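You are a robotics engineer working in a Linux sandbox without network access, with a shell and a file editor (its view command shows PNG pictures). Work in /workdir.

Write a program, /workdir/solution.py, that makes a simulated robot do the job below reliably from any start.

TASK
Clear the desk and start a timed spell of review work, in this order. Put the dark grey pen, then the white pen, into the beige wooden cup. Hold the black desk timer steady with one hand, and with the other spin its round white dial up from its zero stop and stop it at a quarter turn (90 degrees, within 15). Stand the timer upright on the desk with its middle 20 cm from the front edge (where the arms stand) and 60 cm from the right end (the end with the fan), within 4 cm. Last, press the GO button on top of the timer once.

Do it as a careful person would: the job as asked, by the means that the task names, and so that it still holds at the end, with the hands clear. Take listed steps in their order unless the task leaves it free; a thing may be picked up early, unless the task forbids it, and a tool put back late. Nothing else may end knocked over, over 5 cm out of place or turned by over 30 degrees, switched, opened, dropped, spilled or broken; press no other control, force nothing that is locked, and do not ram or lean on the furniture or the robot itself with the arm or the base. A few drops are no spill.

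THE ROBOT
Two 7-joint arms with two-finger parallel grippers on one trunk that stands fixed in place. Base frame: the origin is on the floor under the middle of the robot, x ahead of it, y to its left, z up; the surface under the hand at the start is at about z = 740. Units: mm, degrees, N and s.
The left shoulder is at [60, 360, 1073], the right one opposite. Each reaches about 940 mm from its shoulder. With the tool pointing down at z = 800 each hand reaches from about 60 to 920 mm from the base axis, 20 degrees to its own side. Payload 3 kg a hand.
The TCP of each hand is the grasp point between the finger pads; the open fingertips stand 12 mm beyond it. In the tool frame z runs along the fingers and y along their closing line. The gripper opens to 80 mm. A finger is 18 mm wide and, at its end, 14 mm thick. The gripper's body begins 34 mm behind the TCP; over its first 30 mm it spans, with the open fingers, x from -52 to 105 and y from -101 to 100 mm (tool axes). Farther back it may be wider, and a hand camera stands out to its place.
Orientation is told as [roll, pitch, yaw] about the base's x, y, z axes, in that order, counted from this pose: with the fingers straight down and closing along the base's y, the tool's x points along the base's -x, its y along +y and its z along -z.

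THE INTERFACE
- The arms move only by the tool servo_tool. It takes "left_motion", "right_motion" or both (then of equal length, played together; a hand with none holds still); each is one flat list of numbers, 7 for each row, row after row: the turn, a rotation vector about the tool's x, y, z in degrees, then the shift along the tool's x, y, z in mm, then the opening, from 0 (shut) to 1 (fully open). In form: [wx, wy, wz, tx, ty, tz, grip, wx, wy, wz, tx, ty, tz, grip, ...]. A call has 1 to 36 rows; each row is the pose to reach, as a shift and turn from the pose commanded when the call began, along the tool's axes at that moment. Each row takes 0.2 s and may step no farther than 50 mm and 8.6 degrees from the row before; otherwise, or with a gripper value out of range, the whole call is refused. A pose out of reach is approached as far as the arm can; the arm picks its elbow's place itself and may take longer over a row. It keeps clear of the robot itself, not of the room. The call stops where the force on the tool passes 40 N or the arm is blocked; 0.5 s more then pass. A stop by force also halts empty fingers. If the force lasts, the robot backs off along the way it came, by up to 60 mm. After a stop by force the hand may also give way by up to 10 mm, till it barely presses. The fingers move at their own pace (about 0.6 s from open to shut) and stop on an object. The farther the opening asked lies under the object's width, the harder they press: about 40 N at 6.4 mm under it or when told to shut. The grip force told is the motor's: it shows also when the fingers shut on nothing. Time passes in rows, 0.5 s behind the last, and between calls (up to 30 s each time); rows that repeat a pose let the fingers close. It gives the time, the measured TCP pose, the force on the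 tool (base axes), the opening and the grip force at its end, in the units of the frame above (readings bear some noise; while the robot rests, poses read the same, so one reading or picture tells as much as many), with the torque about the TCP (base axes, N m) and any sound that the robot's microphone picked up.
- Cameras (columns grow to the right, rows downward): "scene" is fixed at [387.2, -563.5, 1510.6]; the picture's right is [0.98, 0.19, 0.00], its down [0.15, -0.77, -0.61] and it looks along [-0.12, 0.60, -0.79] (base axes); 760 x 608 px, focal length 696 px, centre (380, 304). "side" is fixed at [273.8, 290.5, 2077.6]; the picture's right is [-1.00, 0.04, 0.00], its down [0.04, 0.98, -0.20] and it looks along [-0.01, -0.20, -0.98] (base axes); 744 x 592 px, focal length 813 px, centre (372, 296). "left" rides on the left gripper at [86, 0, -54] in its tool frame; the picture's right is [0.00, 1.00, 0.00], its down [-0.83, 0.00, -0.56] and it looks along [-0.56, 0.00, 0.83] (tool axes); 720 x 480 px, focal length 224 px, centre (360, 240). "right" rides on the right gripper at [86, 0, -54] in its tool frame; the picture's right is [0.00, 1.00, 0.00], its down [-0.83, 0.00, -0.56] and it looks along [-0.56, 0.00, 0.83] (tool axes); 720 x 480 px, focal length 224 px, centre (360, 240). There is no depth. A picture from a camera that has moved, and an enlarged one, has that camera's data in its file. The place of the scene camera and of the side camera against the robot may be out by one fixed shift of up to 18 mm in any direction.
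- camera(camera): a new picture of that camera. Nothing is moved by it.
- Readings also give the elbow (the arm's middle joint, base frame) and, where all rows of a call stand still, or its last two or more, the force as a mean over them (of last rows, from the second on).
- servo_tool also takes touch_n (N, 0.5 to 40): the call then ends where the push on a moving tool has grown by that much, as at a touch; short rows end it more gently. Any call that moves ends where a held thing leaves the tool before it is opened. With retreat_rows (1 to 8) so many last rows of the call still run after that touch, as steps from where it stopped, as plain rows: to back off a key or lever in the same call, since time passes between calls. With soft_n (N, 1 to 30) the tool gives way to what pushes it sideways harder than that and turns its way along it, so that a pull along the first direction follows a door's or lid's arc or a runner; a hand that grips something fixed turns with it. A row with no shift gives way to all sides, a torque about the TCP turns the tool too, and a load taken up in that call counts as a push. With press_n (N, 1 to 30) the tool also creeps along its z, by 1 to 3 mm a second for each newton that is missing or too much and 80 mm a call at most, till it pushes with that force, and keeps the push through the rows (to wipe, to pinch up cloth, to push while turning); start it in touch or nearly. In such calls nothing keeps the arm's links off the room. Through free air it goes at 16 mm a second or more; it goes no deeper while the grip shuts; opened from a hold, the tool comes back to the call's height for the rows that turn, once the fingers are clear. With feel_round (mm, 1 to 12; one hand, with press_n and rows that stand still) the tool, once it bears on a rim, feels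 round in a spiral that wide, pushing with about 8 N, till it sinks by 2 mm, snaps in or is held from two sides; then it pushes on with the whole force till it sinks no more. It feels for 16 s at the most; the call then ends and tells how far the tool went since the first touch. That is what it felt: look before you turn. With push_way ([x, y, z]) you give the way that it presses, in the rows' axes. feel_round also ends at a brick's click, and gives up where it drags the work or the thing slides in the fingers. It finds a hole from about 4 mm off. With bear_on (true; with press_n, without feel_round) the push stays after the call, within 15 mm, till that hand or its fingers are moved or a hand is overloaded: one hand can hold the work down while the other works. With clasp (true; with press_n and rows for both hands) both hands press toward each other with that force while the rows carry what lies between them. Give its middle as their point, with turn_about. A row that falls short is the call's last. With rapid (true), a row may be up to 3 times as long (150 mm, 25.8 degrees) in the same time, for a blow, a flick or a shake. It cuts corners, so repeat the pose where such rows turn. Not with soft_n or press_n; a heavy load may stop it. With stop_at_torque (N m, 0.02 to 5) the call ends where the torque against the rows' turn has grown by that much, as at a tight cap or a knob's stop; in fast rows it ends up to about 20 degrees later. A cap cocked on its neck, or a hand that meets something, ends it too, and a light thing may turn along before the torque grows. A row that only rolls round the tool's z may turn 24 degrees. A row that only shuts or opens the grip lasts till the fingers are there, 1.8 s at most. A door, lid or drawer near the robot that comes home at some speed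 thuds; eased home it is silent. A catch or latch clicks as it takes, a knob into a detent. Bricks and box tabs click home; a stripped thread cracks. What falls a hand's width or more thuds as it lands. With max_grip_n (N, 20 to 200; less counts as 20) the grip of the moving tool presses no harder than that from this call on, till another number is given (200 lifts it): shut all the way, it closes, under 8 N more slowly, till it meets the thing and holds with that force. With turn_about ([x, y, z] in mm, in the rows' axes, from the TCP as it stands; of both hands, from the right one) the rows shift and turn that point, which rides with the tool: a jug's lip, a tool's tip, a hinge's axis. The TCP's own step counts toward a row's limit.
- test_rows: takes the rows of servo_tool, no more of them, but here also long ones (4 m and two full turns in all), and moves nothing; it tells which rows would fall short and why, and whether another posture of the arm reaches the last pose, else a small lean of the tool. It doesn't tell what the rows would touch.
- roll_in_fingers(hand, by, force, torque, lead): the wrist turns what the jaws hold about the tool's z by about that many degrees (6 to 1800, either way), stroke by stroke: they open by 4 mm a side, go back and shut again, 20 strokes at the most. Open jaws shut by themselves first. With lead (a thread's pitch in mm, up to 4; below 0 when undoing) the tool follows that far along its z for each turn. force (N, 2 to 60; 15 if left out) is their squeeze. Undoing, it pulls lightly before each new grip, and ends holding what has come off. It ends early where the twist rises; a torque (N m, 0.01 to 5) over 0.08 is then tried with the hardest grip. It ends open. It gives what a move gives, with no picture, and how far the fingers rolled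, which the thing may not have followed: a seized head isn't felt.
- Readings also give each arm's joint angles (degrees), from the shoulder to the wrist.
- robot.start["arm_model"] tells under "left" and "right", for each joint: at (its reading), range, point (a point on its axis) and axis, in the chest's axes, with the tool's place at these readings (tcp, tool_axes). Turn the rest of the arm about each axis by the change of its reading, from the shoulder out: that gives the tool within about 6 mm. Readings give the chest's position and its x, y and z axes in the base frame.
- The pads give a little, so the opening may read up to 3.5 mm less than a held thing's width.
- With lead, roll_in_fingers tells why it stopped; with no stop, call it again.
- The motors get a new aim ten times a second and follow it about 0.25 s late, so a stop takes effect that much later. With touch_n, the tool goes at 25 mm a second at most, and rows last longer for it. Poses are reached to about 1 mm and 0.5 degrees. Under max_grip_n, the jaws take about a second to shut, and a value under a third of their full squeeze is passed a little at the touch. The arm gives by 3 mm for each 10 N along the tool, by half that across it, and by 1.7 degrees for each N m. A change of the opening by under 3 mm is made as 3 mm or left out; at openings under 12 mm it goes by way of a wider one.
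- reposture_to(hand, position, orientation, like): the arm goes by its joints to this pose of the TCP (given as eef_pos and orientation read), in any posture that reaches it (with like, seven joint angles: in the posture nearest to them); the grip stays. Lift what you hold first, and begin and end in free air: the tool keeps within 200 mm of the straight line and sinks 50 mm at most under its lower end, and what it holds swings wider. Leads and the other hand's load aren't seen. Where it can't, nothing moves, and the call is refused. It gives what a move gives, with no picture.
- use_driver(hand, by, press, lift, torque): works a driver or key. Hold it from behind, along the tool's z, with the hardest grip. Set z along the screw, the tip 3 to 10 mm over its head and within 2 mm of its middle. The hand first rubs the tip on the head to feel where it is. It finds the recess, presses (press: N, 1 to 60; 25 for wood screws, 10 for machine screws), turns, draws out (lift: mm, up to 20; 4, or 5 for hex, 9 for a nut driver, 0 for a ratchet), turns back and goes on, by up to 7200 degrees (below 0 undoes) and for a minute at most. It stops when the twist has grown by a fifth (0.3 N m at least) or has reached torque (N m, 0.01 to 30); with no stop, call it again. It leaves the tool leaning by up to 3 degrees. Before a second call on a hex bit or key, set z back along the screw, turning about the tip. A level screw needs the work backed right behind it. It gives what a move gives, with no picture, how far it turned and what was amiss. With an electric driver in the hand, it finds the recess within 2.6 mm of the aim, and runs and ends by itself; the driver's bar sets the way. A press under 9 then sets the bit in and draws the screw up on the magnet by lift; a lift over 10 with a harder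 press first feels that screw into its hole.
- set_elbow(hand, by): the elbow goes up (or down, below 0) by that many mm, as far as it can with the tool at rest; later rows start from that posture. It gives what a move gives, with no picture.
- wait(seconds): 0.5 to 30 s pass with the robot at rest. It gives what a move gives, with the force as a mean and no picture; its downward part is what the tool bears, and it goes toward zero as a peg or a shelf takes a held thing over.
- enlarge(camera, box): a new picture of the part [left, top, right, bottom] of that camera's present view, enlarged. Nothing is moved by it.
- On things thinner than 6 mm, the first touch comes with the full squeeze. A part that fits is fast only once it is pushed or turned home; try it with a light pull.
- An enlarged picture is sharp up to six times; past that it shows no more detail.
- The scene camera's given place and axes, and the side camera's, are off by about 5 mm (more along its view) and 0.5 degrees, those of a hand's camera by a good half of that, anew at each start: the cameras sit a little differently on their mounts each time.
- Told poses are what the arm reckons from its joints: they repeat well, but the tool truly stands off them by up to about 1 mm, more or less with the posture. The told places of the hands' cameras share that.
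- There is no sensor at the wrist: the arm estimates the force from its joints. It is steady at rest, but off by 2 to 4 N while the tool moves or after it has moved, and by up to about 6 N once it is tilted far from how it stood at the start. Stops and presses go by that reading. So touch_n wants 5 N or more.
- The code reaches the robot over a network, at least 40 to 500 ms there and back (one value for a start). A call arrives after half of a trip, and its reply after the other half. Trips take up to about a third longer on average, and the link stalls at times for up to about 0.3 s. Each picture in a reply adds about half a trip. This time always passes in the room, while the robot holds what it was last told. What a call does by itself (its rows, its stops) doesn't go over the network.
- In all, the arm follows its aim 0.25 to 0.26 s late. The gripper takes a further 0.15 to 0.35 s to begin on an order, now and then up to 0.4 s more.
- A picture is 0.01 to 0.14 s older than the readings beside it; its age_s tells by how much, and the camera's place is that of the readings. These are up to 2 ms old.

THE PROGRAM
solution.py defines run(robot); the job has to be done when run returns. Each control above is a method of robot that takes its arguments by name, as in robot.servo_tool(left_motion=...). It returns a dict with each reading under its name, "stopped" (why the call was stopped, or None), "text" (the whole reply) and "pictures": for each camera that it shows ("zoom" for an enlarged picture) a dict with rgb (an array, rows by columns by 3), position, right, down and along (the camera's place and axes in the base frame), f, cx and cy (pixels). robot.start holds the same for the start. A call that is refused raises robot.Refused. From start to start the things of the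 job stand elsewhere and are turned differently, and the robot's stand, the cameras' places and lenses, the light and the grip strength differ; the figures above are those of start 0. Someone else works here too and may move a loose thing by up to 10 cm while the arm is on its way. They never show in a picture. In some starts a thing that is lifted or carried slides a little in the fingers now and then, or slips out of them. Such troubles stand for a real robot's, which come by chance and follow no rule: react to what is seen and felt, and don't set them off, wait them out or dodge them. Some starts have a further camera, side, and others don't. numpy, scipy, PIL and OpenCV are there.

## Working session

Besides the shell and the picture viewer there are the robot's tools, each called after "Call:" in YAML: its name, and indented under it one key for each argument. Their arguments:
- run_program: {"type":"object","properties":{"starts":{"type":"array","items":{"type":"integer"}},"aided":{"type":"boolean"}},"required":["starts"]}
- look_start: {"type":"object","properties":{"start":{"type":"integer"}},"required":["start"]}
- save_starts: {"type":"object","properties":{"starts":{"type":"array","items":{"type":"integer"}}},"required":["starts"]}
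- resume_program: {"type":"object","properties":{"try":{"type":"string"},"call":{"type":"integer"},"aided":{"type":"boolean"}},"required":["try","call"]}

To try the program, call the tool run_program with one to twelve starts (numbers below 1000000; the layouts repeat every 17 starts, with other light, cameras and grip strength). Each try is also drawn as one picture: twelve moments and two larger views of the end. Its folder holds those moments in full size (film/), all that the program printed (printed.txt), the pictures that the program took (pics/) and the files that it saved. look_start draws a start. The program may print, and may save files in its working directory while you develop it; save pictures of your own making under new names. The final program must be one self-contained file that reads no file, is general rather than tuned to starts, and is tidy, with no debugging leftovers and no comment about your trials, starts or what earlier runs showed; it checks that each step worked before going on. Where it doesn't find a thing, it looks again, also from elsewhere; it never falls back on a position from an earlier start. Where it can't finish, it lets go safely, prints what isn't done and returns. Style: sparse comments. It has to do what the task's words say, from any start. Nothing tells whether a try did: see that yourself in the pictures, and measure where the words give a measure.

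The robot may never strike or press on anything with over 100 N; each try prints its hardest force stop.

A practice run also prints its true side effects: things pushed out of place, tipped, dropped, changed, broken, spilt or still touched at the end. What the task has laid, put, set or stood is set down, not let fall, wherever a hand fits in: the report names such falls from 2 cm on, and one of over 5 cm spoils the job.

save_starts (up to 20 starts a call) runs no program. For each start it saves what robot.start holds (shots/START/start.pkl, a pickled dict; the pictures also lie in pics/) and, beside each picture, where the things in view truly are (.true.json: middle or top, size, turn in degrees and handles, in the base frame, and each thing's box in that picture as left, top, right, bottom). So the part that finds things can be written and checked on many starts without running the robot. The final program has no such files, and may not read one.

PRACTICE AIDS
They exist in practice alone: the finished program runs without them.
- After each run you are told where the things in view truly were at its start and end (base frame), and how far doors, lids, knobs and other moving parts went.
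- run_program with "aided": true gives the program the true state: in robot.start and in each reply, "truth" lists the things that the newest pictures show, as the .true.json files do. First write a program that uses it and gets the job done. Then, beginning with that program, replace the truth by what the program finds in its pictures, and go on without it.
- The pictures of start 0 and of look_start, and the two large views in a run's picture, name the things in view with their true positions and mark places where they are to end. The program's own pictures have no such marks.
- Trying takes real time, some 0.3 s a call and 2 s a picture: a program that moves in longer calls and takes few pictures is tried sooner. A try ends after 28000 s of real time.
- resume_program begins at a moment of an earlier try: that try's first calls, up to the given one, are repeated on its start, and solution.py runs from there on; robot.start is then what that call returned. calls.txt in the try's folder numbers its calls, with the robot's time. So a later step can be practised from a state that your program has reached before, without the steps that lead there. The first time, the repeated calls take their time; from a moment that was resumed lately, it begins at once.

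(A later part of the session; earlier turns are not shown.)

Call:
run_program:
  starts: [300,301,302,303,304,305,306,307,308,309,310,311]
  aided: false

```text
start 300: the program ran to its end; ended at 272 s after 126 calls; force stops 0; side effects: none; picture: runs/041_start300/film.png
truly, at the start (base frame, mm): pen middle [401.0, 333.0, 744.0], turned -133.0 degrees; wooden pen cup middle [357.0, -344.0, 782.0], turned -119.0 degrees; pen middle [325.0, -96.0, 745.0], turned -78.0 degrees; desk timer middle [423.0, 127.0, 782.0], turned 64.0 degrees; timer dial middle [436.0, 89.0, 784.0], turned to 0.0 degrees (shut 0.0, open 300.0); desk front strip top [370.0, 250.0, 740.0], turned -90.0 degrees; timer start button middle [436.0, 154.0, 823.0], slid to -0.0 (shut 0.0, open 2.0); right arrow key middle [674.0, 260.0, 746.0], slid to -0.0 (shut 0.0, open 1.0); right shift key middle [693.0, 261.0, 747.0], slid to -0.0 (shut 0.0, open 1.0); up arrow key middle [691.0, 283.0, 747.0], slid to -0.0 (shut 0.0, open 1.0); note sheet middle [652.0, 369.0, 749.0], its own corners [[635.0, 261.0, 743.0], [753.0, 326.0, 752.0], [669.0, 477.0, 752.0], [552.0, 411.0, 741.0]], 100% lying open; enter key middle [712.0, 268.0, 748.0], slid to -0.0 (shut 0.0, open 1.0); quote key middle [709.0, 294.0, 748.0], slid to -0.0 (shut 0.0, open 1.0); booklet middle [643.0, 382.0, 747.0], its own corners [[639.0, 256.0, 743.0], [646.0, 260.0, 745.0], [534.0, 438.0, 740.0], [528.0, 434.0, 740.0]], 52% lying open; hash key middle [731.0, 263.0, 749.0], slid to -0.0 (shut 0.0, open 1.0); computer mouse middle [725.0, 156.0, 758.0], turned -77.0 degrees
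truly, at the end (base frame, mm): pen middle [344.0, -355.0, 811.0], turned 42.0 degrees; wooden pen cup middle [357.0, -344.0, 782.0], turned -119.0 degrees; pen middle [343.0, -344.0, 804.0], turned 41.0 degrees; desk timer middle [438.0, -47.0, 782.0], turned 40.0 degrees; timer dial middle [435.0, -86.0, 784.0], turned to 88.3 degrees (shut 0.0, open 300.0); desk front strip top [370.0, 250.0, 740.0], turned -90.0 degrees; timer start button middle [461.0, -28.0, 823.0], slid to -0.0 (shut 0.0, open 2.0); rubber stamp middle [620.0, -380.0, 779.0], turned -85.0 degrees
truly, parts that move: timer dial turns from 0 (shut) to 300 (open) degrees: 0 at the start, 0 to 88.3 on the way, 88.3 at the end; timer start button slides from 0 (shut) to 2 (open) mm: -0 at the start, -0 to 1.3 on the way, -0 at the end; right arrow key slides from 0 (shut) to 1 (open) mm: -0 at the start, -0 to -0 on the way, -0 at the end; right shift key slides from 0 (shut) to 1 (open) mm: -0 at the start, -0 to -0 on the way, -0 at the end; up arrow key slides from 0 (shut) to 1 (open) mm: -0 at the start, -0 to -0 on the way, -0 at the end; enter key slides from 0 (shut) to 1 (open) mm: -0 at the start, -0 to -0 on the way, -0 at the end; quote key slides from 0 (shut) to 1 (open) mm: -0 at the start, -0 to -0 on the way, -0 at the end; hash key slides from 0 (shut) to 1 (open) mm: -0 at the start, -0 to -0 on the way, -0 at the end
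Done.

start 301: the program ran to its end; ended at 224 s after 123 calls; force stops 0; side effects: none; picture: runs/041_start301/film.png
truly, at the start (base frame, mm): pen middle [413.0, 458.0, 744.0], turned -176.0 degrees; wooden pen cup middle [522.0, -168.0, 782.0], turned 90.0 degrees; pen middle [324.0, -32.0, 745.0], turned -68.0 degrees; desk timer middle [487.0, 207.0, 782.0], turned 54.0 degrees; timer dial middle [493.0, 168.0, 784.0], turned to 0.0 degrees (shut 0.0, open 300.0); desk front strip top [420.0, 300.0, 740.0], turned -90.0 degrees; timer start button middle [505.0, 231.0, 823.0], slid to -0.0 (shut 0.0, open 2.0); highlighter middle [855.0, -90.0, 749.0], turned -75.0 degrees; booklet middle [693.0, 432.0, 747.0], its own corners [[689.0, 306.0, 743.0], [696.0, 310.0, 745.0], [584.0, 488.0, 740.0], [578.0, 484.0, 740.0]], 52% lying open; note sheet middle [702.0, 419.0, 749.0], its own corners [[685.0, 311.0, 743.0], [802.0, 376.0, 752.0], [719.0, 527.0, 752.0], [602.0, 461.0, 741.0]], 100% lying open; rubber stamp middle [670.0, -330.0, 779.0], turned -85.0 degrees; right arrow key middle [724.0, 310.0, 746.0], slid to -0.0 (shut 0.0, open 1.0); up arrow key middle [741.0, 333.0, 747.0], slid to -0.0 (shut 0.0, open 1.0); mug middle [899.0, 60.0, 778.0], turned -115.0 degrees; right shift key middle [743.0, 312.0, 747.0], slid to -0.0 (shut 0.0, open 1.0)
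truly, at the end (base frame, mm): pen middle [512.0, -174.0, 807.0], turned 44.0 degrees; wooden pen cup middle [522.0, -168.0, 782.0], turned 90.0 degrees; pen middle [520.0, -185.0, 805.0], turned 24.0 degrees; desk timer middle [487.0, 3.0, 782.0], turned 40.0 degrees; timer dial middle [484.0, -37.0, 784.0], turned to 88.7 degrees (shut 0.0, open 300.0); desk front strip top [420.0, 300.0, 740.0], turned -90.0 degrees; timer start button middle [510.0, 22.0, 823.0], slid to -0.0 (shut 0.0, open 2.0)
truly, parts that move: timer dial turns from 0 (shut) to 300 (open) degrees: 0 at the start, 0 to 88.7 on the way, 88.7 at the end; timer start button slides from 0 (shut) to 2 (open) mm: -0 at the start, -0 to 1.3 on the way, -0 at the end; right arrow key slides from 0 (shut) to 1 (open) mm: -0 at the start, -0 to -0 on the way, -0 at the end; up arrow key slides from 0 (shut) to 1 (open) mm: -0 at the start, -0 to -0 on the way, -0 at the end; right shift key slides from 0 (shut) to 1 (open) mm: -0 at the start, -0 to -0 on the way, -0 at the end; control key slides from 0 (shut) to 1 (open) mm: -0 at the start, -0 to -0 on the way, -0 at the end; left shift key slides from 0 (shut) to 1 (open) mm: -0 at the start, -0 to -0 on the way, -0 at the end; letter d key slides from 0 (shut) to 1 (open) mm: -0 at the start, -0 to -0 on the way, -0 at the end
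Done.

start 302: the program ran to its end; ended at 491 s after 254 calls; force stops 0; side effects: none; picture: runs/041_start302/film.png
truly, at the start (base frame, mm): pen middle [536.0, 389.0, 744.0], turned -74.0 degrees; wooden pen cup middle [400.0, -156.0, 782.0], turned 7.0 degrees; pen middle [405.0, 27.0, 745.0], turned 22.0 degrees; desk timer middle [576.0, 47.0, 782.0], turned -109.0 degrees; timer dial middle [559.0, 82.0, 784.0], turned to 0.0 degrees (shut 0.0, open 300.0); desk front strip top [470.0, 300.0, 740.0], turned -90.0 degrees; timer start button middle [566.0, 19.0, 823.0], slid to -0.0 (shut 0.0, open 2.0); note sheet middle [752.0, 419.0, 749.0], its own corners [[735.0, 311.0, 743.0], [853.0, 376.0, 752.0], [769.0, 526.0, 752.0], [652.0, 461.0, 741.0]], 100% lying open; booklet middle [743.0, 432.0, 747.0], its own corners [[739.0, 306.0, 743.0], [746.0, 310.0, 745.0], [634.0, 488.0, 740.0], [628.0, 484.0, 740.0]], 52% lying open; rubber stamp middle [720.0, -330.0, 779.0], turned -85.0 degrees; right arrow key middle [774.0, 310.0, 746.0], slid to -0.0 (shut 0.0, open 1.0); up arrow key middle [791.0, 333.0, 747.0], slid to -0.0 (shut 0.0, open 1.0); right shift key middle [793.0, 311.0, 747.0], slid to -0.0 (shut 0.0, open 1.0)
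truly, at the end (base frame, mm): pen middle [407.0, -166.0, 807.0], turned 147.0 degrees; wooden pen cup middle [400.0, -156.0, 782.0], turned 7.0 degrees; pen middle [395.0, -151.0, 799.0], turned 178.0 degrees; desk timer middle [543.0, -2.0, 782.0], turned 40.0 degrees; timer dial middle [540.0, -41.0, 784.0], turned to 89.6 degrees (shut 0.0, open 300.0); desk front strip top [470.0, 300.0, 740.0], turned -90.0 degrees; timer start button middle [566.0, 18.0, 823.0], slid to -0.0 (shut 0.0, open 2.0)
truly, parts that move: timer dial turns from 0 (shut) to 300 (open) degrees: 0 at the start, 0 to 89.6 on the way, 89.6 at the end; timer start button slides from 0 (shut) to 2 (open) mm: -0 at the start, -0 to 1.3 on the way, -0 at the end; right arrow key slides from 0 (shut) to 1 (open) mm: -0 at the start, -0 to -0 on the way, -0 at the end; up arrow key slides from 0 (shut) to 1 (open) mm: -0 at the start, -0 to -0 on the way, -0 at the end; right shift key slides from 0 (shut) to 1 (open) mm: -0 at the start, -0 to -0 on the way, -0 at the end; left shift key slides from 0 (shut) to 1 (open) mm: -0 at the start, -0 to -0 on the way, -0 at the end; caps lock key slides from 0 (shut) to 1 (open) mm: -0 at the start, -0 to -0 on the way, -0 at the end; letter y key slides from 0 (shut) to 1 (open) mm: -0 at the start, -0 to -0 on the way, -0 at the end
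Setback: it slipped out of the fingers.
Done.

start 303: the program ran to its end; ended at 601 s after 312 calls; force stops 0; side effects: pen white on the floor; picture: runs/041_start303/film.png
truly, at the start (base frame, mm): pen middle [460.0, 408.0, 744.0], turned 172.0 degrees; wooden pen cup middle [281.0, -118.0, 782.0], turned -47.0 degrees; pen middle [376.0, 4.0, 745.0], turned -28.0 degrees; desk timer middle [439.0, 232.0, 782.0], turned -64.0 degrees; timer dial middle [401.0, 245.0, 784.0], turned to 0.0 degrees (shut 0.0, open 300.0); desk front strip top [370.0, 300.0, 740.0], turned -90.0 degrees; timer start button middle [452.0, 205.0, 823.0], slid to -0.0 (shut 0.0, open 2.0); booklet middle [643.0, 432.0, 747.0], its own corners [[639.0, 306.0, 743.0], [646.0, 310.0, 745.0], [534.0, 488.0, 740.0], [528.0, 484.0, 740.0]], 52% lying open; note sheet middle [652.0, 419.0, 749.0], its own corners [[635.0, 311.0, 743.0], [752.0, 376.0, 752.0], [669.0, 527.0, 752.0], [552.0, 461.0, 741.0]], 100% lying open; control key middle [651.0, 561.0, 746.0], slid to -0.0 (shut 0.0, open 1.0); right arrow key middle [674.0, 310.0, 746.0], slid to -0.0 (shut 0.0, open 1.0); up arrow key middle [691.0, 333.0, 747.0], slid to -0.0 (shut 0.0, open 1.0); letter d key middle [695.0, 495.0, 748.0], slid to -0.0 (shut 0.0, open 1.0); left shift key middle [671.0, 553.0, 747.0], slid to -0.0 (shut 0.0, open 1.0); letter s key middle [694.0, 514.0, 748.0], slid to -0.0 (shut 0.0, open 1.0); right shift key middle [693.0, 312.0, 747.0], slid to -0.0 (shut 0.0, open 1.0)
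truly, at the end (base frame, mm): pen middle [298.0, -125.0, 812.0], turned 160.0 degrees; wooden pen cup middle [281.0, -118.0, 782.0], turned -47.0 degrees; pen middle [170.0, -219.0, 5.0], turned -151.0 degrees; desk timer middle [438.0, -1.0, 782.0], turned 40.0 degrees; timer dial middle [435.0, -41.0, 784.0], turned to 90.1 degrees (shut 0.0, open 300.0); desk front strip top [370.0, 300.0, 740.0], turned -90.0 degrees; timer start button middle [461.0, 18.0, 823.0], slid to -0.0 (shut 0.0, open 2.0)
truly, parts that move: timer dial turns from 0 (shut) to 300 (open) degrees: 0 at the start, 0 to 90.1 on the way, 90.1 at the end; timer start button slides from 0 (shut) to 2 (open) mm: -0 at the start, -0 to 1.3 on the way, -0 at the end; control key slides from 0 (shut) to 1 (open) mm: -0 at the start, -0 to -0 on the way, -0 at the end; right arrow key slides from 0 (shut) to 1 (open) mm: -0 at the start, -0 to -0 on the way, -0 at the end; up arrow key slides from 0 (shut) to 1 (open) mm: -0 at the start, -0 to -0 on the way, -0 at the end; letter d key slides from 0 (shut) to 1 (open) mm: -0 at the start, -0 to -0 on the way, -0 at the end; left shift key slides from 0 (shut) to 1 (open) mm: -0 at the start, -0 to -0 on the way, -0 at the end; letter s key slides from 0 (shut) to 1 (open) mm: -0 at the start, -0 to -0 on the way, -0 at the end
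Setback: the white pen is not where it was.
Setback: row 1 steps farther than a row can; nothing moved.
Setback: it slipped out of the fingers.
Setback: the white pen is not in the cup.
Setback: the white pen is not in the cup.
Done.

start 304: the program ran to its end; ended at 320 s after 160 calls; force stops 0; side effects: none; picture: runs/041_start304/film.png
truly, at the start (base frame, mm): pen middle [433.0, 192.0, 744.0], turned 141.0 degrees; wooden pen cup middle [520.0, -307.0, 782.0], turned 102.0 degrees; pen middle [591.0, 23.0, 745.0], turned -75.0 degrees; desk timer middle [497.0, -47.0, 782.0], turned -53.0 degrees; timer dial middle [458.0, -42.0, 784.0], turned to 0.0 degrees (shut 0.0, open 300.0); desk front strip top [470.0, 300.0, 740.0], turned -90.0 degrees; timer start button middle [515.0, -71.0, 823.0], slid to -0.0 (shut 0.0, open 2.0); right arrow key middle [774.0, 310.0, 746.0], slid to -0.0 (shut 0.0, open 1.0); right shift key middle [793.0, 311.0, 747.0], slid to -0.0 (shut 0.0, open 1.0); left mouse button middle [855.0, 210.0, 771.0], slid to -0.0 (shut 0.0, open 1.0); computer mouse middle [825.0, 206.0, 758.0], turned -77.0 degrees; up arrow key middle [791.0, 333.0, 747.0], slid to -0.0 (shut 0.0, open 1.0); enter key middle [812.0, 318.0, 748.0], slid to -0.0 (shut 0.0, open 1.0); right mouse button middle [860.0, 189.0, 763.0], slid to -0.0 (shut 0.0, open 1.0); scroll wheel middle [863.0, 198.0, 762.0], turned to 0.0 degrees (shut 0.0, open 360.0); quote key middle [809.0, 344.0, 748.0], slid to -0.0 (shut 0.0, open 1.0)
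truly, at the end (base frame, mm): pen middle [519.0, -290.0, 812.0], turned -104.0 degrees; wooden pen cup middle [520.0, -307.0, 782.0], turned 102.0 degrees; pen middle [532.0, -297.0, 805.0], turned 70.0 degrees; desk timer middle [537.0, 0.0, 782.0], turned 40.0 degrees; timer dial middle [534.0, -39.0, 784.0], turned to 88.8 degrees (shut 0.0, open 300.0); desk front strip top [470.0, 300.0, 740.0], turned -90.0 degrees; timer start button middle [560.0, 19.0, 823.0], slid to -0.0 (shut 0.0, open 2.0)
truly, parts that move: timer dial turns from 0 (shut) to 300 (open) degrees: 0 at the start, 0 to 88.8 on the way, 88.8 at the end; timer start button slides from 0 (shut) to 2 (open) mm: -0 at the start, -0 to 1.3 on the way, -0 at the end; right arrow key slides from 0 (shut) to 1 (open) mm: -0 at the start, -0 to -0 on the way, -0 at the end; right shift key slides from 0 (shut) to 1 (open) mm: -0 at the start, -0 to -0 on the way, -0 at the end; left mouse button slides from 0 (shut) to 1 (open) mm: -0 at the start, -0 to -0 on the way, -0 at the end; up arrow key slides from 0 (shut) to 1 (open) mm: -0 at the start, -0 to -0 on the way, -0 at the end; enter key slides from 0 (shut) to 1 (open) mm: -0 at the start, -0 to -0 on the way, -0 at the end; right mouse button slides from 0 (shut) to 1 (open) mm: -0 at the start, -0 to -0 on the way, -0 at the end
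Setback: the right arm did not get through: the arm fell short.
Done.

start 305: the program ran to its end; ended at 332 s after 179 calls; force stops 0; side effects: none; picture: runs/041_start305/film.png
truly, at the start (base frame, mm): pen middle [388.0, 433.0, 744.0], turned 110.0 degrees; wooden pen cup middle [381.0, -61.0, 782.0], turned -23.0 degrees; pen middle [505.0, -318.0, 745.0], turned -44.0 degrees; desk timer middle [541.0, 1.0, 782.0], turned 56.0 degrees; timer dial middle [548.0, -38.0, 784.0], turned to 0.0 degrees (shut 0.0, open 300.0); desk front strip top [470.0, 250.0, 740.0], turned -90.0 degrees; timer start button middle [558.0, 26.0, 823.0], slid to -0.0 (shut 0.0, open 2.0); right arrow key middle [774.0, 260.0, 746.0], slid to -0.0 (shut 0.0, open 1.0); down arrow key middle [772.0, 281.0, 746.0], slid to -0.0 (shut 0.0, open 1.0); right shift key middle [793.0, 261.0, 747.0], slid to -0.0 (shut 0.0, open 1.0); up arrow key middle [791.0, 283.0, 747.0], slid to -0.0 (shut 0.0, open 1.0); rubber stamp middle [720.0, -380.0, 779.0], turned -85.0 degrees; enter key middle [812.0, 268.0, 748.0], slid to -0.0 (shut 0.0, open 1.0); note sheet middle [752.0, 369.0, 749.0], its own corners [[735.0, 261.0, 743.0], [853.0, 326.0, 752.0], [769.0, 476.0, 752.0], [652.0, 411.0, 741.0]], 100% lying open; quote key middle [809.0, 294.0, 748.0], slid to -0.0 (shut 0.0, open 1.0); left mouse button middle [855.0, 160.0, 771.0], slid to -0.0 (shut 0.0, open 1.0)
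truly, at the end (base frame, mm): pen middle [371.0, -55.0, 807.0], turned -55.0 degrees; wooden pen cup middle [381.0, -61.0, 782.0], turned -23.0 degrees; pen middle [385.0, -49.0, 801.0], turned 138.0 degrees; desk timer middle [538.0, -48.0, 782.0], turned 20.0 degrees; timer dial middle [522.0, -84.0, 784.0], turned to 88.4 degrees (shut 0.0, open 300.0); desk front strip top [470.0, 250.0, 740.0], turned -90.0 degrees; timer start button middle [567.0, -38.0, 823.0], slid to -0.0 (shut 0.0, open 2.0)
truly, parts that move: timer dial turns from 0 (shut) to 300 (open) degrees: 0 at the start, 0 to 88.5 on the way, 88.4 at the end; timer start button slides from 0 (shut) to 2 (open) mm: -0 at the start, -0 to 1.4 on the way, -0 at the end; right arrow key slides from 0 (shut) to 1 (open) mm: -0 at the start, -0 to -0 on the way, -0 at the end; down arrow key slides from 0 (shut) to 1 (open) mm: -0 at the start, -0 to -0 on the way, -0 at the end; right shift key slides from 0 (shut) to 1 (open) mm: -0 at the start, -0 to -0 on the way, -0 at the end; up arrow key slides from 0 (shut) to 1 (open) mm: -0 at the start, -0 to -0 on the way, -0 at the end; enter key slides from 0 (shut) to 1 (open) mm: -0 at the start, -0 to -0 on the way, -0 at the end; quote key slides from 0 (shut) to 1 (open) mm: -0 at the start, -0 to -0 on the way, -0 at the end
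Setback: it slipped out of the fingers.
Setback: the timer is not where it was.
Done.

start 306: the program ran to its end; ended at 236 s after 129 calls; force stops 0; side effects: none; picture: runs/041_start306/film.png
truly, at the start (base frame, mm): pen middle [450.0, 327.0, 744.0], turned 147.0 degrees; wooden pen cup middle [432.0, -277.0, 782.0], turned 150.0 degrees; pen middle [446.0, -96.0, 745.0], turned 91.0 degrees; desk timer middle [316.0, 10.0, 782.0], turned 78.0 degrees; timer dial middle [338.0, -23.0, 784.0], turned to 0.0 degrees (shut 0.0, open 300.0); desk front strip top [420.0, 250.0, 740.0], turned -90.0 degrees; timer start button middle [322.0, 39.0, 823.0], slid to -0.0 (shut 0.0, open 2.0); rubber stamp middle [670.0, -380.0, 779.0], turned -85.0 degrees; right arrow key middle [724.0, 260.0, 746.0], slid to -0.0 (shut 0.0, open 1.0); right shift key middle [743.0, 261.0, 747.0], slid to -0.0 (shut 0.0, open 1.0); note sheet middle [702.0, 369.0, 749.0], its own corners [[685.0, 261.0, 743.0], [803.0, 326.0, 752.0], [719.0, 477.0, 752.0], [602.0, 411.0, 741.0]], 100% lying open; up arrow key middle [741.0, 283.0, 747.0], slid to -0.0 (shut 0.0, open 1.0); booklet middle [693.0, 382.0, 747.0], its own corners [[689.0, 256.0, 743.0], [696.0, 260.0, 745.0], [584.0, 438.0, 740.0], [578.0, 434.0, 740.0]], 52% lying open; enter key middle [762.0, 268.0, 748.0], slid to -0.0 (shut 0.0, open 1.0); quote key middle [759.0, 294.0, 748.0], slid to -0.0 (shut 0.0, open 1.0); computer mouse middle [775.0, 156.0, 758.0], turned -77.0 degrees
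truly, at the end (base frame, mm): pen middle [419.0, -286.0, 810.0], turned 28.0 degrees; wooden pen cup middle [432.0, -277.0, 782.0], turned 150.0 degrees; pen middle [426.0, -267.0, 807.0], turned -85.0 degrees; desk timer middle [492.0, -52.0, 782.0], turned 40.0 degrees; timer dial middle [489.0, -91.0, 784.0], turned to 88.7 degrees (shut 0.0, open 300.0); desk front strip top [420.0, 250.0, 740.0], turned -90.0 degrees; timer start button middle [515.0, -32.0, 823.0], slid to -0.0 (shut 0.0, open 2.0)
truly, parts that move: timer dial turns from 0 (shut) to 300 (open) degrees: 0 at the start, 0 to 88.7 on the way, 88.7 at the end; timer start button slides from 0 (shut) to 2 (open) mm: -0 at the start, -0 to 1.4 on the way, -0 at the end; right arrow key slides from 0 (shut) to 1 (open) mm: -0 at the start, -0 to -0 on the way, -0 at the end; right shift key slides from 0 (shut) to 1 (open) mm: -0 at the start, -0 to -0 on the way, -0 at the end; up arrow key slides from 0 (shut) to 1 (open) mm: -0 at the start, -0 to -0 on the way, -0 at the end; enter key slides from 0 (shut) to 1 (open) mm: -0 at the start, -0 to -0 on the way, -0 at the end; quote key slides from 0 (shut) to 1 (open) mm: -0 at the start, -0 to -0 on the way, -0 at the end; letter f key slides from 0 (shut) to 1 (open) mm: -0 at the start, -0 to -0 on the way, -0 at the end
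Done.

start 307: the program ran to its end; ended at 238 s after 127 calls; force stops 0; side effects: none; picture: runs/041_start307/film.png
truly, at the start (base frame, mm): pen middle [472.0, 347.0, 744.0], turned -150.0 degrees; wooden pen cup middle [502.0, -301.0, 782.0], turned 169.0 degrees; pen middle [502.0, -64.0, 745.0], turned 162.0 degrees; desk timer middle [584.0, 52.0, 782.0], turned -64.0 degrees; timer dial middle [547.0, 65.0, 784.0], turned to 0.0 degrees (shut 0.0, open 300.0); desk front strip top [470.0, 300.0, 740.0], turned -90.0 degrees; timer start button middle [597.0, 25.0, 823.0], slid to -0.0 (shut 0.0, open 2.0); rubber stamp middle [720.0, -330.0, 779.0], turned -85.0 degrees; right arrow key middle [774.0, 310.0, 746.0], slid to -0.0 (shut 0.0, open 1.0); right shift key middle [793.0, 311.0, 747.0], slid to -0.0 (shut 0.0, open 1.0); computer mouse middle [825.0, 206.0, 758.0], turned -77.0 degrees; up arrow key middle [791.0, 333.0, 747.0], slid to -0.0 (shut 0.0, open 1.0); left mouse button middle [855.0, 210.0, 771.0], slid to -0.0 (shut 0.0, open 1.0); enter key middle [812.0, 318.0, 748.0], slid to -0.0 (shut 0.0, open 1.0); quote key middle [809.0, 344.0, 748.0], slid to -0.0 (shut 0.0, open 1.0); right mouse button middle [860.0, 189.0, 763.0], slid to -0.0 (shut 0.0, open 1.0)
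truly, at the end (base frame, mm): pen middle [496.0, -317.0, 811.0], turned 63.0 degrees; wooden pen cup middle [502.0, -301.0, 782.0], turned 169.0 degrees; pen middle [494.0, -303.0, 799.0], turned -119.0 degrees; desk timer middle [539.0, -4.0, 782.0], turned 40.0 degrees; timer dial middle [535.0, -44.0, 784.0], turned to 88.9 degrees (shut 0.0, open 300.0); desk front strip top [470.0, 300.0, 740.0], turned -90.0 degrees; timer start button middle [562.0, 15.0, 823.0], slid to -0.0 (shut 0.0, open 2.0)
truly, parts that move: timer dial turns from 0 (shut) to 300 (open) degrees: 0 at the start, 0 to 88.9 on the way, 88.9 at the end; timer start button slides from 0 (shut) to 2 (open) mm: -0 at the start, -0 to 1.3 on the way, -0 at the end; right arrow key slides from 0 (shut) to 1 (open) mm: -0 at the start, -0 to -0 on the way, -0 at the end; right shift key slides from 0 (shut) to 1 (open) mm: -0 at the start, -0 to -0 on the way, -0 at the end; up arrow key slides from 0 (shut) to 1 (open) mm: -0 at the start, -0 to -0 on the way, -0 at the end; left mouse button slides from 0 (shut) to 1 (open) mm: -0 at the start, -0 to -0 on the way, -0 at the end; enter key slides from 0 (shut) to 1 (open) mm: -0 at the start, -0 to -0 on the way, -0 at the end; quote key slides from 0 (shut) to 1 (open) mm: -0 at the start, -0 to -0 on the way, -0 at the end
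Done.

start 308: the program ran to its end; ended at 325 s after 174 calls; force stops 0; side effects: none; picture: runs/041_start308/film.png
truly, at the start (base frame, mm): pen middle [417.0, 186.0, 744.0], turned -4.0 degrees; wooden pen cup middle [379.0, -327.0, 782.0], turned 125.0 degrees; pen middle [339.0, -224.0, 745.0], turned 27.0 degrees; desk timer middle [379.0, 95.0, 782.0], turned 104.0 degrees; timer dial middle [413.0, 75.0, 784.0], turned to 0.0 degrees (shut 0.0, open 300.0); desk front strip top [370.0, 250.0, 740.0], turned -90.0 degrees; timer start button middle [372.0, 124.0, 823.0], slid to -0.0 (shut 0.0, open 2.0); rubber stamp middle [620.0, -380.0, 779.0], turned -85.0 degrees; right arrow key middle [674.0, 260.0, 746.0], slid to -0.0 (shut 0.0, open 1.0); note sheet middle [652.0, 369.0, 749.0], its own corners [[635.0, 261.0, 743.0], [753.0, 326.0, 752.0], [669.0, 477.0, 752.0], [552.0, 411.0, 741.0]], 100% lying open; booklet middle [643.0, 382.0, 747.0], its own corners [[639.0, 256.0, 743.0], [646.0, 260.0, 745.0], [534.0, 438.0, 740.0], [528.0, 434.0, 740.0]], 52% lying open; up arrow key middle [691.0, 283.0, 747.0], slid to -0.0 (shut 0.0, open 1.0); right shift key middle [693.0, 261.0, 747.0], slid to -0.0 (shut 0.0, open 1.0); enter key middle [712.0, 268.0, 748.0], slid to -0.0 (shut 0.0, open 1.0); quote key middle [709.0, 294.0, 748.0], slid to -0.0 (shut 0.0, open 1.0); right bracket key middle [729.0, 281.0, 749.0], slid to -0.0 (shut 0.0, open 1.0)
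truly, at the end (base frame, mm): pen middle [362.0, -334.0, 812.0], turned 20.0 degrees; wooden pen cup middle [379.0, -327.0, 782.0], turned 125.0 degrees; pen middle [361.0, -324.0, 806.0], turned -159.0 degrees; desk timer middle [442.0, -48.0, 782.0], turned 41.0 degrees; timer dial middle [439.0, -88.0, 784.0], turned to 88.3 degrees (shut 0.0, open 300.0); desk front strip top [370.0, 250.0, 740.0], turned -90.0 degrees; timer start button middle [465.0, -29.0, 823.0], slid to -0.0 (shut 0.0, open 2.0)
truly, parts that move: timer dial turns from 0 (shut) to 300 (open) degrees: 0 at the start, 0 to 88.5 on the way, 88.3 at the end; timer start button slides from 0 (shut) to 2 (open) mm: -0 at the start, -0 to 1.3 on the way, -0 at the end; right arrow key slides from 0 (shut) to 1 (open) mm: -0 at the start, -0 to -0 on the way, -0 at the end; up arrow key slides from 0 (shut) to 1 (open) mm: -0 at the start, -0 to -0 on the way, -0 at the end; right shift key slides from 0 (shut) to 1 (open) mm: -0 at the start, -0 to -0 on the way, -0 at the end; enter key slides from 0 (shut) to 1 (open) mm: -0 at the start, -0 to -0 on the way, -0 at the end; quote key slides from 0 (shut) to 1 (open) mm: -0 at the start, -0 to -0 on the way, -0 at the end; right bracket key slides from 0 (shut) to 1 (open) mm: -0 at the start, -0 to -0 on the way, -0 at the end
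Setback: it slipped out of the fingers.
Setback: it slipped out of the fingers.
Done.

start 309: the program ran to its end; ended at 348 s after 180 calls; force stops 0; side effects: none; picture: runs/041_start309/film.png
truly, at the start (base frame, mm): pen middle [364.0, 432.0, 744.0], turned 96.0 degrees; wooden pen cup middle [517.0, -235.0, 782.0], turned -148.0 degrees; pen middle [333.0, -154.0, 745.0], turned -123.0 degrees; desk timer middle [476.0, 54.0, 782.0], turned 67.0 degrees; timer dial middle [491.0, 17.0, 784.0], turned to 0.0 degrees (shut 0.0, open 300.0); desk front strip top [420.0, 250.0, 740.0], turned -90.0 degrees; timer start button middle [488.0, 82.0, 823.0], slid to -0.0 (shut 0.0, open 2.0); rubber stamp middle [670.0, -380.0, 779.0], turned -85.0 degrees; right arrow key middle [724.0, 260.0, 746.0], slid to -0.0 (shut 0.0, open 1.0); note sheet middle [702.0, 369.0, 749.0], its own corners [[685.0, 261.0, 743.0], [803.0, 326.0, 752.0], [719.0, 477.0, 752.0], [602.0, 411.0, 741.0]], 100% lying open; booklet middle [693.0, 382.0, 747.0], its own corners [[689.0, 256.0, 743.0], [696.0, 260.0, 745.0], [584.0, 438.0, 740.0], [578.0, 434.0, 740.0]], 52% lying open; right shift key middle [743.0, 261.0, 747.0], slid to -0.0 (shut 0.0, open 1.0); up arrow key middle [741.0, 283.0, 747.0], slid to -0.0 (shut 0.0, open 1.0); enter key middle [762.0, 268.0, 748.0], slid to -0.0 (shut 0.0, open 1.0); quote key middle [759.0, 294.0, 748.0], slid to -0.0 (shut 0.0, open 1.0); hash key middle [781.0, 263.0, 749.0], slid to -0.0 (shut 0.0, open 1.0)
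truly, at the end (base frame, mm): pen middle [507.0, -237.0, 805.0], turned -142.0 degrees; wooden pen cup middle [517.0, -235.0, 782.0], turned -148.0 degrees; pen middle [514.0, -249.0, 804.0], turned 23.0 degrees; desk timer middle [487.0, -50.0, 782.0], turned 40.0 degrees; timer dial middle [484.0, -90.0, 784.0], turned to 87.3 degrees (shut 0.0, open 300.0); desk front strip top [420.0, 250.0, 740.0], turned -90.0 degrees; timer start button middle [511.0, -31.0, 823.0], slid to -0.0 (shut 0.0, open 2.0)
truly, parts that move: timer dial turns from 0 (shut) to 300 (open) degrees: 0 at the start, 0 to 87.3 on the way, 87.3 at the end; timer start button slides from 0 (shut) to 2 (open) mm: -0 at the start, -0 to 1.3 on the way, -0 at the end; right arrow key slides from 0 (shut) to 1 (open) mm: -0 at the start, -0 to -0 on the way, -0 at the end; right shift key slides from 0 (shut) to 1 (open) mm: -0 at the start, -0 to -0 on the way, -0 at the end; up arrow key slides from 0 (shut) to 1 (open) mm: -0 at the start, -0 to -0 on the way, -0 at the end; enter key slides from 0 (shut) to 1 (open) mm: -0 at the start, -0 to -0 on the way, -0 at the end; quote key slides from 0 (shut) to 1 (open) mm: -0 at the start, -0 to -0 on the way, -0 at the end; hash key slides from 0 (shut) to 1 (open) mm: -0 at the start, -0 to -0 on the way, -0 at the end
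Setback: it slipped out of the fingers.
Setback: it slipped out of the fingers.
Done.

start 310: the program ran to its end; ended at 324 s after 167 calls; force stops 0; side effects: none; picture: runs/041_start310/film.png
truly, at the start (base frame, mm): pen middle [401.0, 390.0, 744.0], turned 96.0 degrees; wooden pen cup middle [468.0, -346.0, 782.0], turned -132.0 degrees; pen middle [384.0, -97.0, 745.0], turned 148.0 degrees; desk timer middle [540.0, -24.0, 782.0], turned -107.0 degrees; timer dial middle [522.0, 11.0, 784.0], turned to 0.0 degrees (shut 0.0, open 300.0); desk front strip top [420.0, 200.0, 740.0], turned -90.0 degrees; timer start button middle [531.0, -53.0, 823.0], slid to -0.0 (shut 0.0, open 2.0); note sheet middle [702.0, 319.0, 749.0], its own corners [[685.0, 211.0, 743.0], [803.0, 276.0, 752.0], [719.0, 427.0, 752.0], [602.0, 361.0, 741.0]], 100% lying open; booklet middle [693.0, 332.0, 747.0], its own corners [[689.0, 206.0, 743.0], [696.0, 210.0, 745.0], [584.0, 388.0, 740.0], [578.0, 384.0, 740.0]], 52% lying open; right arrow key middle [724.0, 210.0, 746.0], slid to -0.0 (shut 0.0, open 1.0); up arrow key middle [741.0, 233.0, 747.0], slid to -0.0 (shut 0.0, open 1.0); right shift key middle [743.0, 211.0, 747.0], slid to -0.0 (shut 0.0, open 1.0); quote key middle [759.0, 244.0, 748.0], slid to -0.0 (shut 0.0, open 1.0); enter key middle [762.0, 218.0, 748.0], slid to -0.0 (shut 0.0, open 1.0); left bracket key middle [778.0, 250.0, 749.0], slid to -0.0 (shut 0.0, open 1.0); right bracket key middle [779.0, 231.0, 749.0], slid to -0.0 (shut 0.0, open 1.0)
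truly, at the end (base frame, mm): pen middle [461.0, -361.0, 811.0], turned 59.0 degrees; wooden pen cup middle [468.0, -346.0, 782.0], turned -132.0 degrees; pen middle [460.0, -349.0, 802.0], turned 42.0 degrees; desk timer middle [491.0, -102.0, 782.0], turned 40.0 degrees; timer dial middle [488.0, -141.0, 784.0], turned to 88.3 degrees (shut 0.0, open 300.0); desk front strip top [420.0, 200.0, 740.0], turned -90.0 degrees; timer start button middle [514.0, -82.0, 823.0], slid to -0.0 (shut 0.0, open 2.0)
truly, parts that move: timer dial turns from 0 (shut) to 300 (open) degrees: 0 at the start, 0 to 88.4 on the way, 88.3 at the end; timer start button slides from 0 (shut) to 2 (open) mm: -0 at the start, -0 to 1.3 on the way, -0 at the end; right arrow key slides from 0 (shut) to 1 (open) mm: -0 at the start, -0 to -0 on the way, -0 at the end; up arrow key slides from 0 (shut) to 1 (open) mm: -0 at the start, -0 to -0 on the way, -0 at the end; right shift key slides from 0 (shut) to 1 (open) mm: -0 at the start, -0 to -0 on the way, -0 at the end; quote key slides from 0 (shut) to 1 (open) mm: -0 at the start, -0 to -0 on the way, -0 at the end; enter key slides from 0 (shut) to 1 (open) mm: -0 at the start, -0 to -0 on the way, -0 at the end; left bracket key slides from 0 (shut) to 1 (open) mm: -0 at the start, -0 to -0 on the way, -0 at the end
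Setback: it slipped out of the fingers.
Done.

start 311: the program ran to its end; ended at 387 s after 213 calls; force stops 0; side effects: none; picture: runs/041_start311/film.png
truly, at the start (base frame, mm): pen middle [547.0, 253.0, 744.0], turned 109.0 degrees; wooden pen cup middle [446.0, -281.0, 782.0], turned -171.0 degrees; pen middle [385.0, 31.0, 745.0], turned -139.0 degrees; desk timer middle [509.0, 81.0, 782.0], turned -43.0 degrees; timer dial middle [469.0, 79.0, 784.0], turned to 0.0 degrees (shut 0.0, open 300.0); desk front strip top [420.0, 250.0, 740.0], turned -90.0 degrees; timer start button middle [531.0, 61.0, 823.0], slid to -0.0 (shut 0.0, open 2.0); note sheet middle [702.0, 369.0, 749.0], its own corners [[685.0, 261.0, 743.0], [802.0, 326.0, 752.0], [719.0, 477.0, 752.0], [602.0, 411.0, 741.0]], 100% lying open; down arrow key middle [722.0, 281.0, 746.0], slid to -0.0 (shut 0.0, open 1.0); booklet middle [693.0, 382.0, 747.0], its own corners [[689.0, 256.0, 743.0], [696.0, 260.0, 745.0], [584.0, 438.0, 740.0], [578.0, 434.0, 740.0]], 52% lying open; right arrow key middle [724.0, 260.0, 746.0], slid to -0.0 (shut 0.0, open 1.0); up arrow key middle [741.0, 283.0, 747.0], slid to -0.0 (shut 0.0, open 1.0); right shift key middle [743.0, 262.0, 747.0], slid to -0.0 (shut 0.0, open 1.0); quote key middle [759.0, 294.0, 748.0], slid to -0.0 (shut 0.0, open 1.0); enter key middle [762.0, 268.0, 748.0], slid to -0.0 (shut 0.0, open 1.0); left bracket key middle [778.0, 301.0, 749.0], slid to -0.0 (shut 0.0, open 1.0)
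truly, at the end (base frame, mm): pen middle [442.0, -292.0, 807.0], turned 53.0 degrees; wooden pen cup middle [446.0, -281.0, 782.0], turned -171.0 degrees; pen middle [438.0, -282.0, 800.0], turned -126.0 degrees; desk timer middle [490.0, -46.0, 782.0], turned 40.0 degrees; timer dial middle [487.0, -86.0, 784.0], turned to 88.5 degrees (shut 0.0, open 300.0); desk front strip top [420.0, 250.0, 740.0], turned -90.0 degrees; timer start button middle [513.0, -27.0, 823.0], slid to -0.0 (shut 0.0, open 2.0); rubber stamp middle [670.0, -380.0, 779.0], turned -85.0 degrees
truly, parts that move: timer dial turns from 0 (shut) to 300 (open) degrees: 0 at the start, 0 to 88.5 on the way, 88.5 at the end; timer start button slides from 0 (shut) to 2 (open) mm: -0 at the start, -0 to 1.3 on the way, -0 at the end; down arrow key slides from 0 (shut) to 1 (open) mm: -0 at the start, -0 to -0 on the way, -0 at the end; right arrow key slides from 0 (shut) to 1 (open) mm: -0 at the start, -0 to -0 on the way, -0 at the end; up arrow key slides from 0 (shut) to 1 (open) mm: -0 at the start, -0 to -0 on the way, -0 at the end; right shift key slides from 0 (shut) to 1 (open) mm: -0 at the start, -0 to -0 on the way, -0 at the end; quote key slides from 0 (shut) to 1 (open) mm: -0 at the start, -0 to -0 on the way, -0 at the end; enter key slides from 0 (shut) to 1 (open) mm: -0 at the start, -0 to -0 on the way, -0 at the end
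Setback: it slipped out of the fingers.
Setback: it slipped out of the fingers.
Setback: it slipped out of the fingers.
Setback: the dark grey pen is not where it was.
Done.
```

View /workdir/runs/041_start303/film.png

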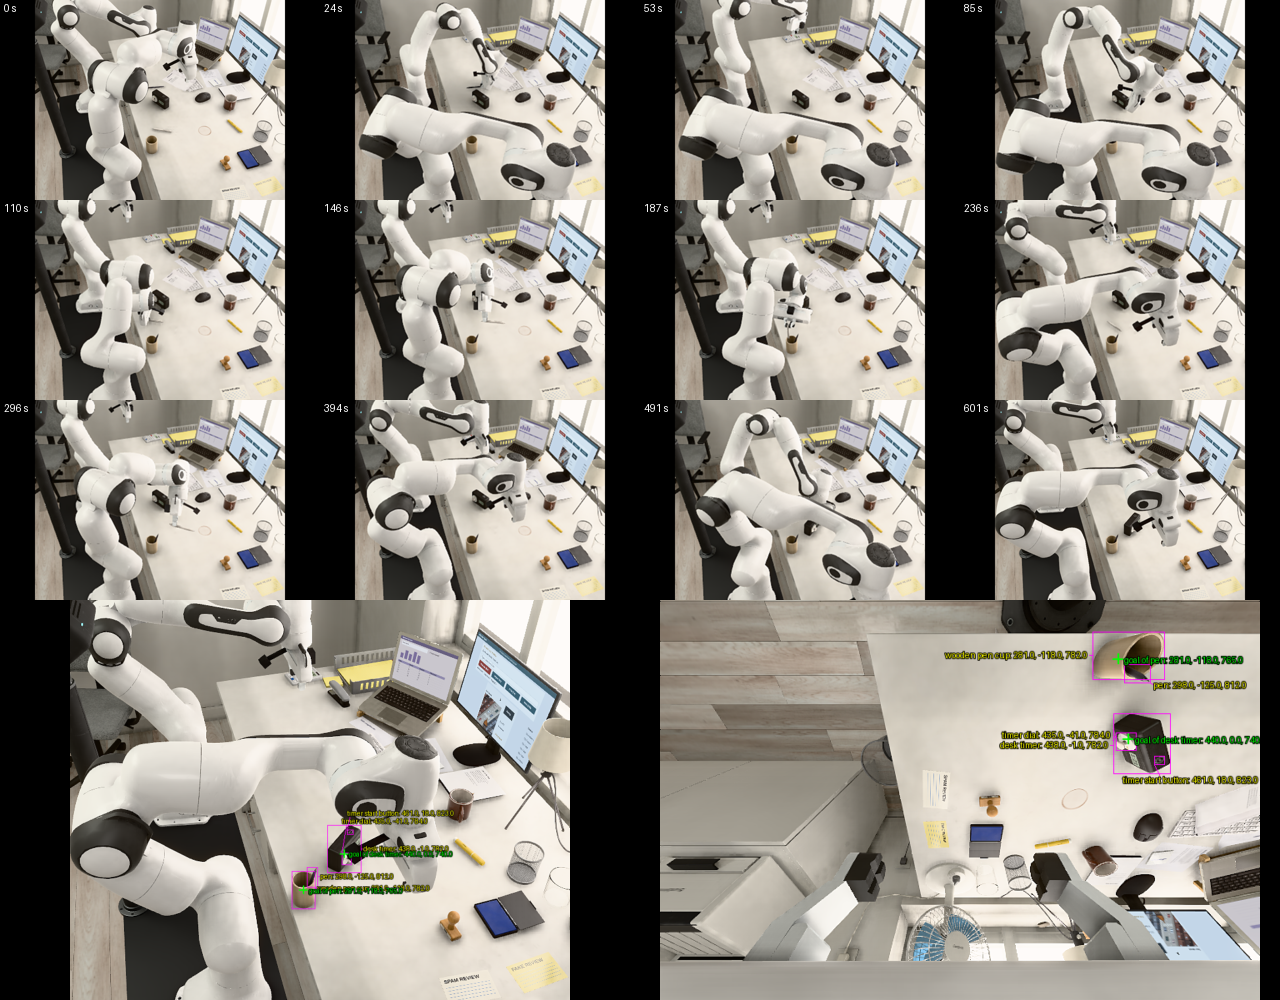

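```bash
cd /workdir/runs/041_start303; ls; ls pics | wc -l; cat printed.txt; head -c 9000 calls.txt
```

```text
calls.txt
film
film.png
pics
printed.txt
solution.py
258
Setback: the white pen is not where it was.
Setback: row 1 steps farther than a row can; nothing moved.
Setback: it slipped out of the fingers.
Setback: the white pen is not in the cup.
Setback: the white pen is not in the cup.
Done.
1 2.6 s servo_tool
2 4.4 s servo_tool
3 4.5 s camera
4 4.7 s camera
5 7.3 s enlarge
6 8.3 s enlarge
7 9.2 s enlarge
8 13.1 s servo_tool
9 16.1 s servo_tool
10 16.2 s camera
11 18.0 s servo_tool
12 18.1 s camera
13 20.2 s servo_tool
14 22.6 s servo_tool
15 23.8 s servo_tool
16 23.9 s camera
17 26.1 s servo_tool
18 26.1 s camera
19 32.4 s servo_tool
20 34.1 s servo_tool
21 34.1 s camera
22 37.8 s servo_tool
23 37.9 s camera
24 40.7 s servo_tool
25 40.8 s camera
26 43.8 s servo_tool
27 43.9 s camera
28 45.1 s servo_tool
29 46.9 s servo_tool
30 48.5 s servo_tool
31 53.5 s servo_tool
32 55.5 s servo_tool
33 60.4 s servo_tool
34 60.5 s enlarge
35 63.3 s servo_tool
36 66.5 s servo_tool
37 66.6 s camera
38 66.7 s camera
39 68.8 s enlarge
40 74.0 s servo_tool
41 77.4 s servo_tool
42 77.5 s camera
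43 79.3 s servo_tool
44 79.4 s camera
45 80.9 s servo_tool
46 82.9 s servo_tool
47 83.7 s servo_tool
48 84.6 s servo_tool
49 87.0 s servo_tool
50 90.2 s servo_tool
51 90.2 s camera
52 90.4 s camera
53 92.7 s enlarge
54 93.2 s enlarge
55 97.9 s servo_tool
56 102.7 s servo_tool
57 102.8 s camera
58 104.6 s servo_tool
59 104.7 s camera
60 106.8 s servo_tool
61 109.2 s servo_tool
62 110.4 s servo_tool
63 110.5 s camera
64 112.6 s servo_tool
65 112.7 s camera
66 118.4 s servo_tool
67 118.4 s camera
68 122.0 s servo_tool
69 122.0 s camera
70 123.7 s servo_tool
71 128.6 s servo_tool
72 131.6 s servo_tool
73 135.0 s servo_tool
74 135.1 s camera
75 135.3 s camera
76 137.0 s camera
77 141.1 s servo_tool
78 146.0 s servo_tool
79 150.2 s servo_tool
80 150.2 s camera
81 154.0 s servo_tool
82 154.0 s camera
83 155.7 s servo_tool
84 160.5 s servo_tool
85 164.3 s servo_tool
86 167.7 s servo_tool
87 167.8 s camera
88 167.9 s camera
89 171.1 s camera
90 175.2 s servo_tool
91 180.1 s servo_tool
92 183.3 s servo_tool
93 183.3 s camera
94 187.1 s servo_tool
95 187.2 s camera
96 188.8 s servo_tool
97 193.7 s servo_tool
98 196.6 s servo_tool
99 200.0 s servo_tool
100 200.1 s camera
101 200.2 s camera
102 201.8 s camera
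103 205.9 s servo_tool
104 210.8 s servo_tool
105 211.8 s servo_tool
106 212.5 s servo_tool
107 212.6 s camera
108 216.7 s servo_tool
109 218.7 s servo_tool
110 223.2 s servo_tool
111 224.3 s servo_tool
112 225.9 s servo_tool
113 227.1 s servo_tool
114 228.9 s servo_tool
115 233.1 s servo_tool
116 235.9 s servo_tool
117 236.0 s camera
118 236.1 s camera
119 238.7 s enlarge
120 244.0 s servo_tool
121 248.2 s servo_tool
122 248.2 s camera
123 250.1 s servo_tool
124 250.2 s camera
125 252.4 s servo_tool
126 255.0 s servo_tool
127 256.1 s servo_tool
128 256.2 s camera
129 258.4 s servo_tool
130 258.5 s camera
131 265.3 s servo_tool
132 269.9 s servo_tool
133 269.9 s camera
134 273.7 s servo_tool
135 273.7 s camera
136 275.4 s servo_tool
137 280.3 s servo_tool
138 283.1 s servo_tool
139 285.9 s servo_tool
140 285.9 s camera
141 286.1 s camera
142 287.8 s camera
143 291.3 s servo_tool
144 296.2 s servo_tool
145 300.2 s servo_tool
146 300.2 s camera
147 304.1 s servo_tool
148 304.1 s camera
149 305.8 s servo_tool
150 310.6 s servo_tool
151 314.4 s servo_tool
152 317.2 s servo_tool
153 317.3 s camera
154 317.4 s camera
155 319.2 s camera
156 322.7 s servo_tool
157 327.5 s servo_tool
158 330.6 s servo_tool
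159 330.7 s camera
160 334.5 s servo_tool
161 334.6 s camera
162 336.2 s servo_tool
163 341.0 s servo_tool
164 342.1 s servo_tool
165 342.9 s servo_tool
166 343.7 s servo_tool
167 344.9 s servo_tool
168 345.6 s servo_tool
169 348.1 s servo_tool
170 351.3 s servo_tool
171 351.3 s camera
172 351.5 s camera
173 354.2 s enlarge
174 354.9 s enlarge
175 355.5 s enlarge
176 356.1 s enlarge
177 356.8 s enlarge
178 357.5 s enlarge
179 361.3 s servo_tool
180 364.1 s servo_tool
181 364.2 s enlarge
182 368.7 s servo_tool
183 373.9 s servo_tool
184 375.5 s servo_tool
185 375.6 s enlarge
186 376.4 s servo_tool
187 377.2 s servo_tool
188 378.0 s servo_tool
189 378.8 s servo_tool
190 383.6 s servo_tool
191 385.0 s servo_tool
192 388.2 s servo_tool
193 388.3 s camera
194 388.4 s camera
195 390.9 s enlarge
196 391.5 s enlarge
197 392.1 s enlarge
198 392.8 s enlarge
199 393.3 s enlarge
200 394.0 s enlarge
201 397.9 s servo_tool
202 400.5 s servo_tool
203 400.6 s enlarge
204 405.1 s servo_tool
205 410.5 s servo_tool
206 412.1 s servo_tool
207 412.2 s enlarge
208 413.1 s servo_tool
209 413.8 s servo_tool
210 414.6 s servo_tool
211 415.4 s servo_tool
212 420.2 s servo_tool
213 421.6 s servo_tool
214 424.0 s servo_tool
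215 424.1 s camera
216 424.2 s camera
217 426.9 s enlarge
218 427.5 s enlarge
219 428.1 s enlarge
220 428.7 s enlarge
221 429.2 s enlarge
222 429.9 s enlarge
223 433.3 s servo_tool
224 436.7 s servo_tool
225 436.7 s enlarge
226 441.4 s servo_tool
227 446.8 s servo_tool
228 448.4 s servo_tool
229 448.5 s enlarge
230 453.4 s servo_tool
231 454.7 s servo_tool
232 457.1 s servo_tool
233 457.2 s camera
234 457.3 s camera
235 462.0 s servo_tool
236 464.8 s servo_tool
237 464.8 s camera
238 466.5 s servo_tool
239 466.6 s camera
240 469.4 s servo_tool
241 469.5 s camera
242 470.9 s servo_tool
243 471.0 s camera
244 479.4 s servo_tool
245 479.4 s camera
246 482.1 s servo_tool
247 482.2 s camera
248 487.4 s servo_tool
249 487.5 s camera
250 490.9 s servo_tool
251 491.0 s camera
252 493.4 s servo_tool
253 495.1 s servo_tool
254 498.1 s servo_tool
255 500.5 s servo_tool
256 500.6 s camera
257 500.7 s camera
258 505.7 s servo_tool
259 509.1 s servo_tool
260 509.2 s camera
261 510.8 s servo_tool
262 510.9 s camera
263 513.7 s servo_tool
264 513.8 s camera
265 515.0 s servo_tool
266 515.1 s camera
267 520.1 s servo_tool
268 520.2 s camera
269 527.1 s servo_tool
270 527.2 s camera
271 529.8 s servo_tool
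272 529.9 s enlarge
273 533.3 s servo_tool
274 533.4 s enlarge
275 534.9 s servo_tool
276 537.0 s servo_tool
277 538.2 s servo_tool
278 543.8 s servo_tool
279 545.4 s servo_tool
280 547.2 s servo_tool
281 547.2 s camera
282 549.5 s servo_tool
283 549.6 s enlarge
284 553.0 s servo_tool
285 553.1 s enlarge
286 554.6 s servo_tool
287 559.4 s servo_tool
288 563.3 s servo_tool
289 563.4 s camera
290 566.8 s servo_tool
291 566.9 s camera
292 569.3 s servo_tool
293 570.9 s servo_tool
294 573.9 s servo_tool
295 576.3 s servo_tool
296 576.4 s camera
297 576.5 s camera
298 580.8 s servo_tool
299 584.6 s servo_tool
300 584.7 s camera
301 584.9 s enlarge
302 587.0 s servo_tool
303 587.0 s camera
304 588.7 s servo_tool
305 588.7 s camera
306 593.0 s servo_tool
307 594.6 s servo_tool
308 598.0 s servo_tool
309 600.8 s servo_tool
310 600.9 s camera
311 601.0 s camera
```

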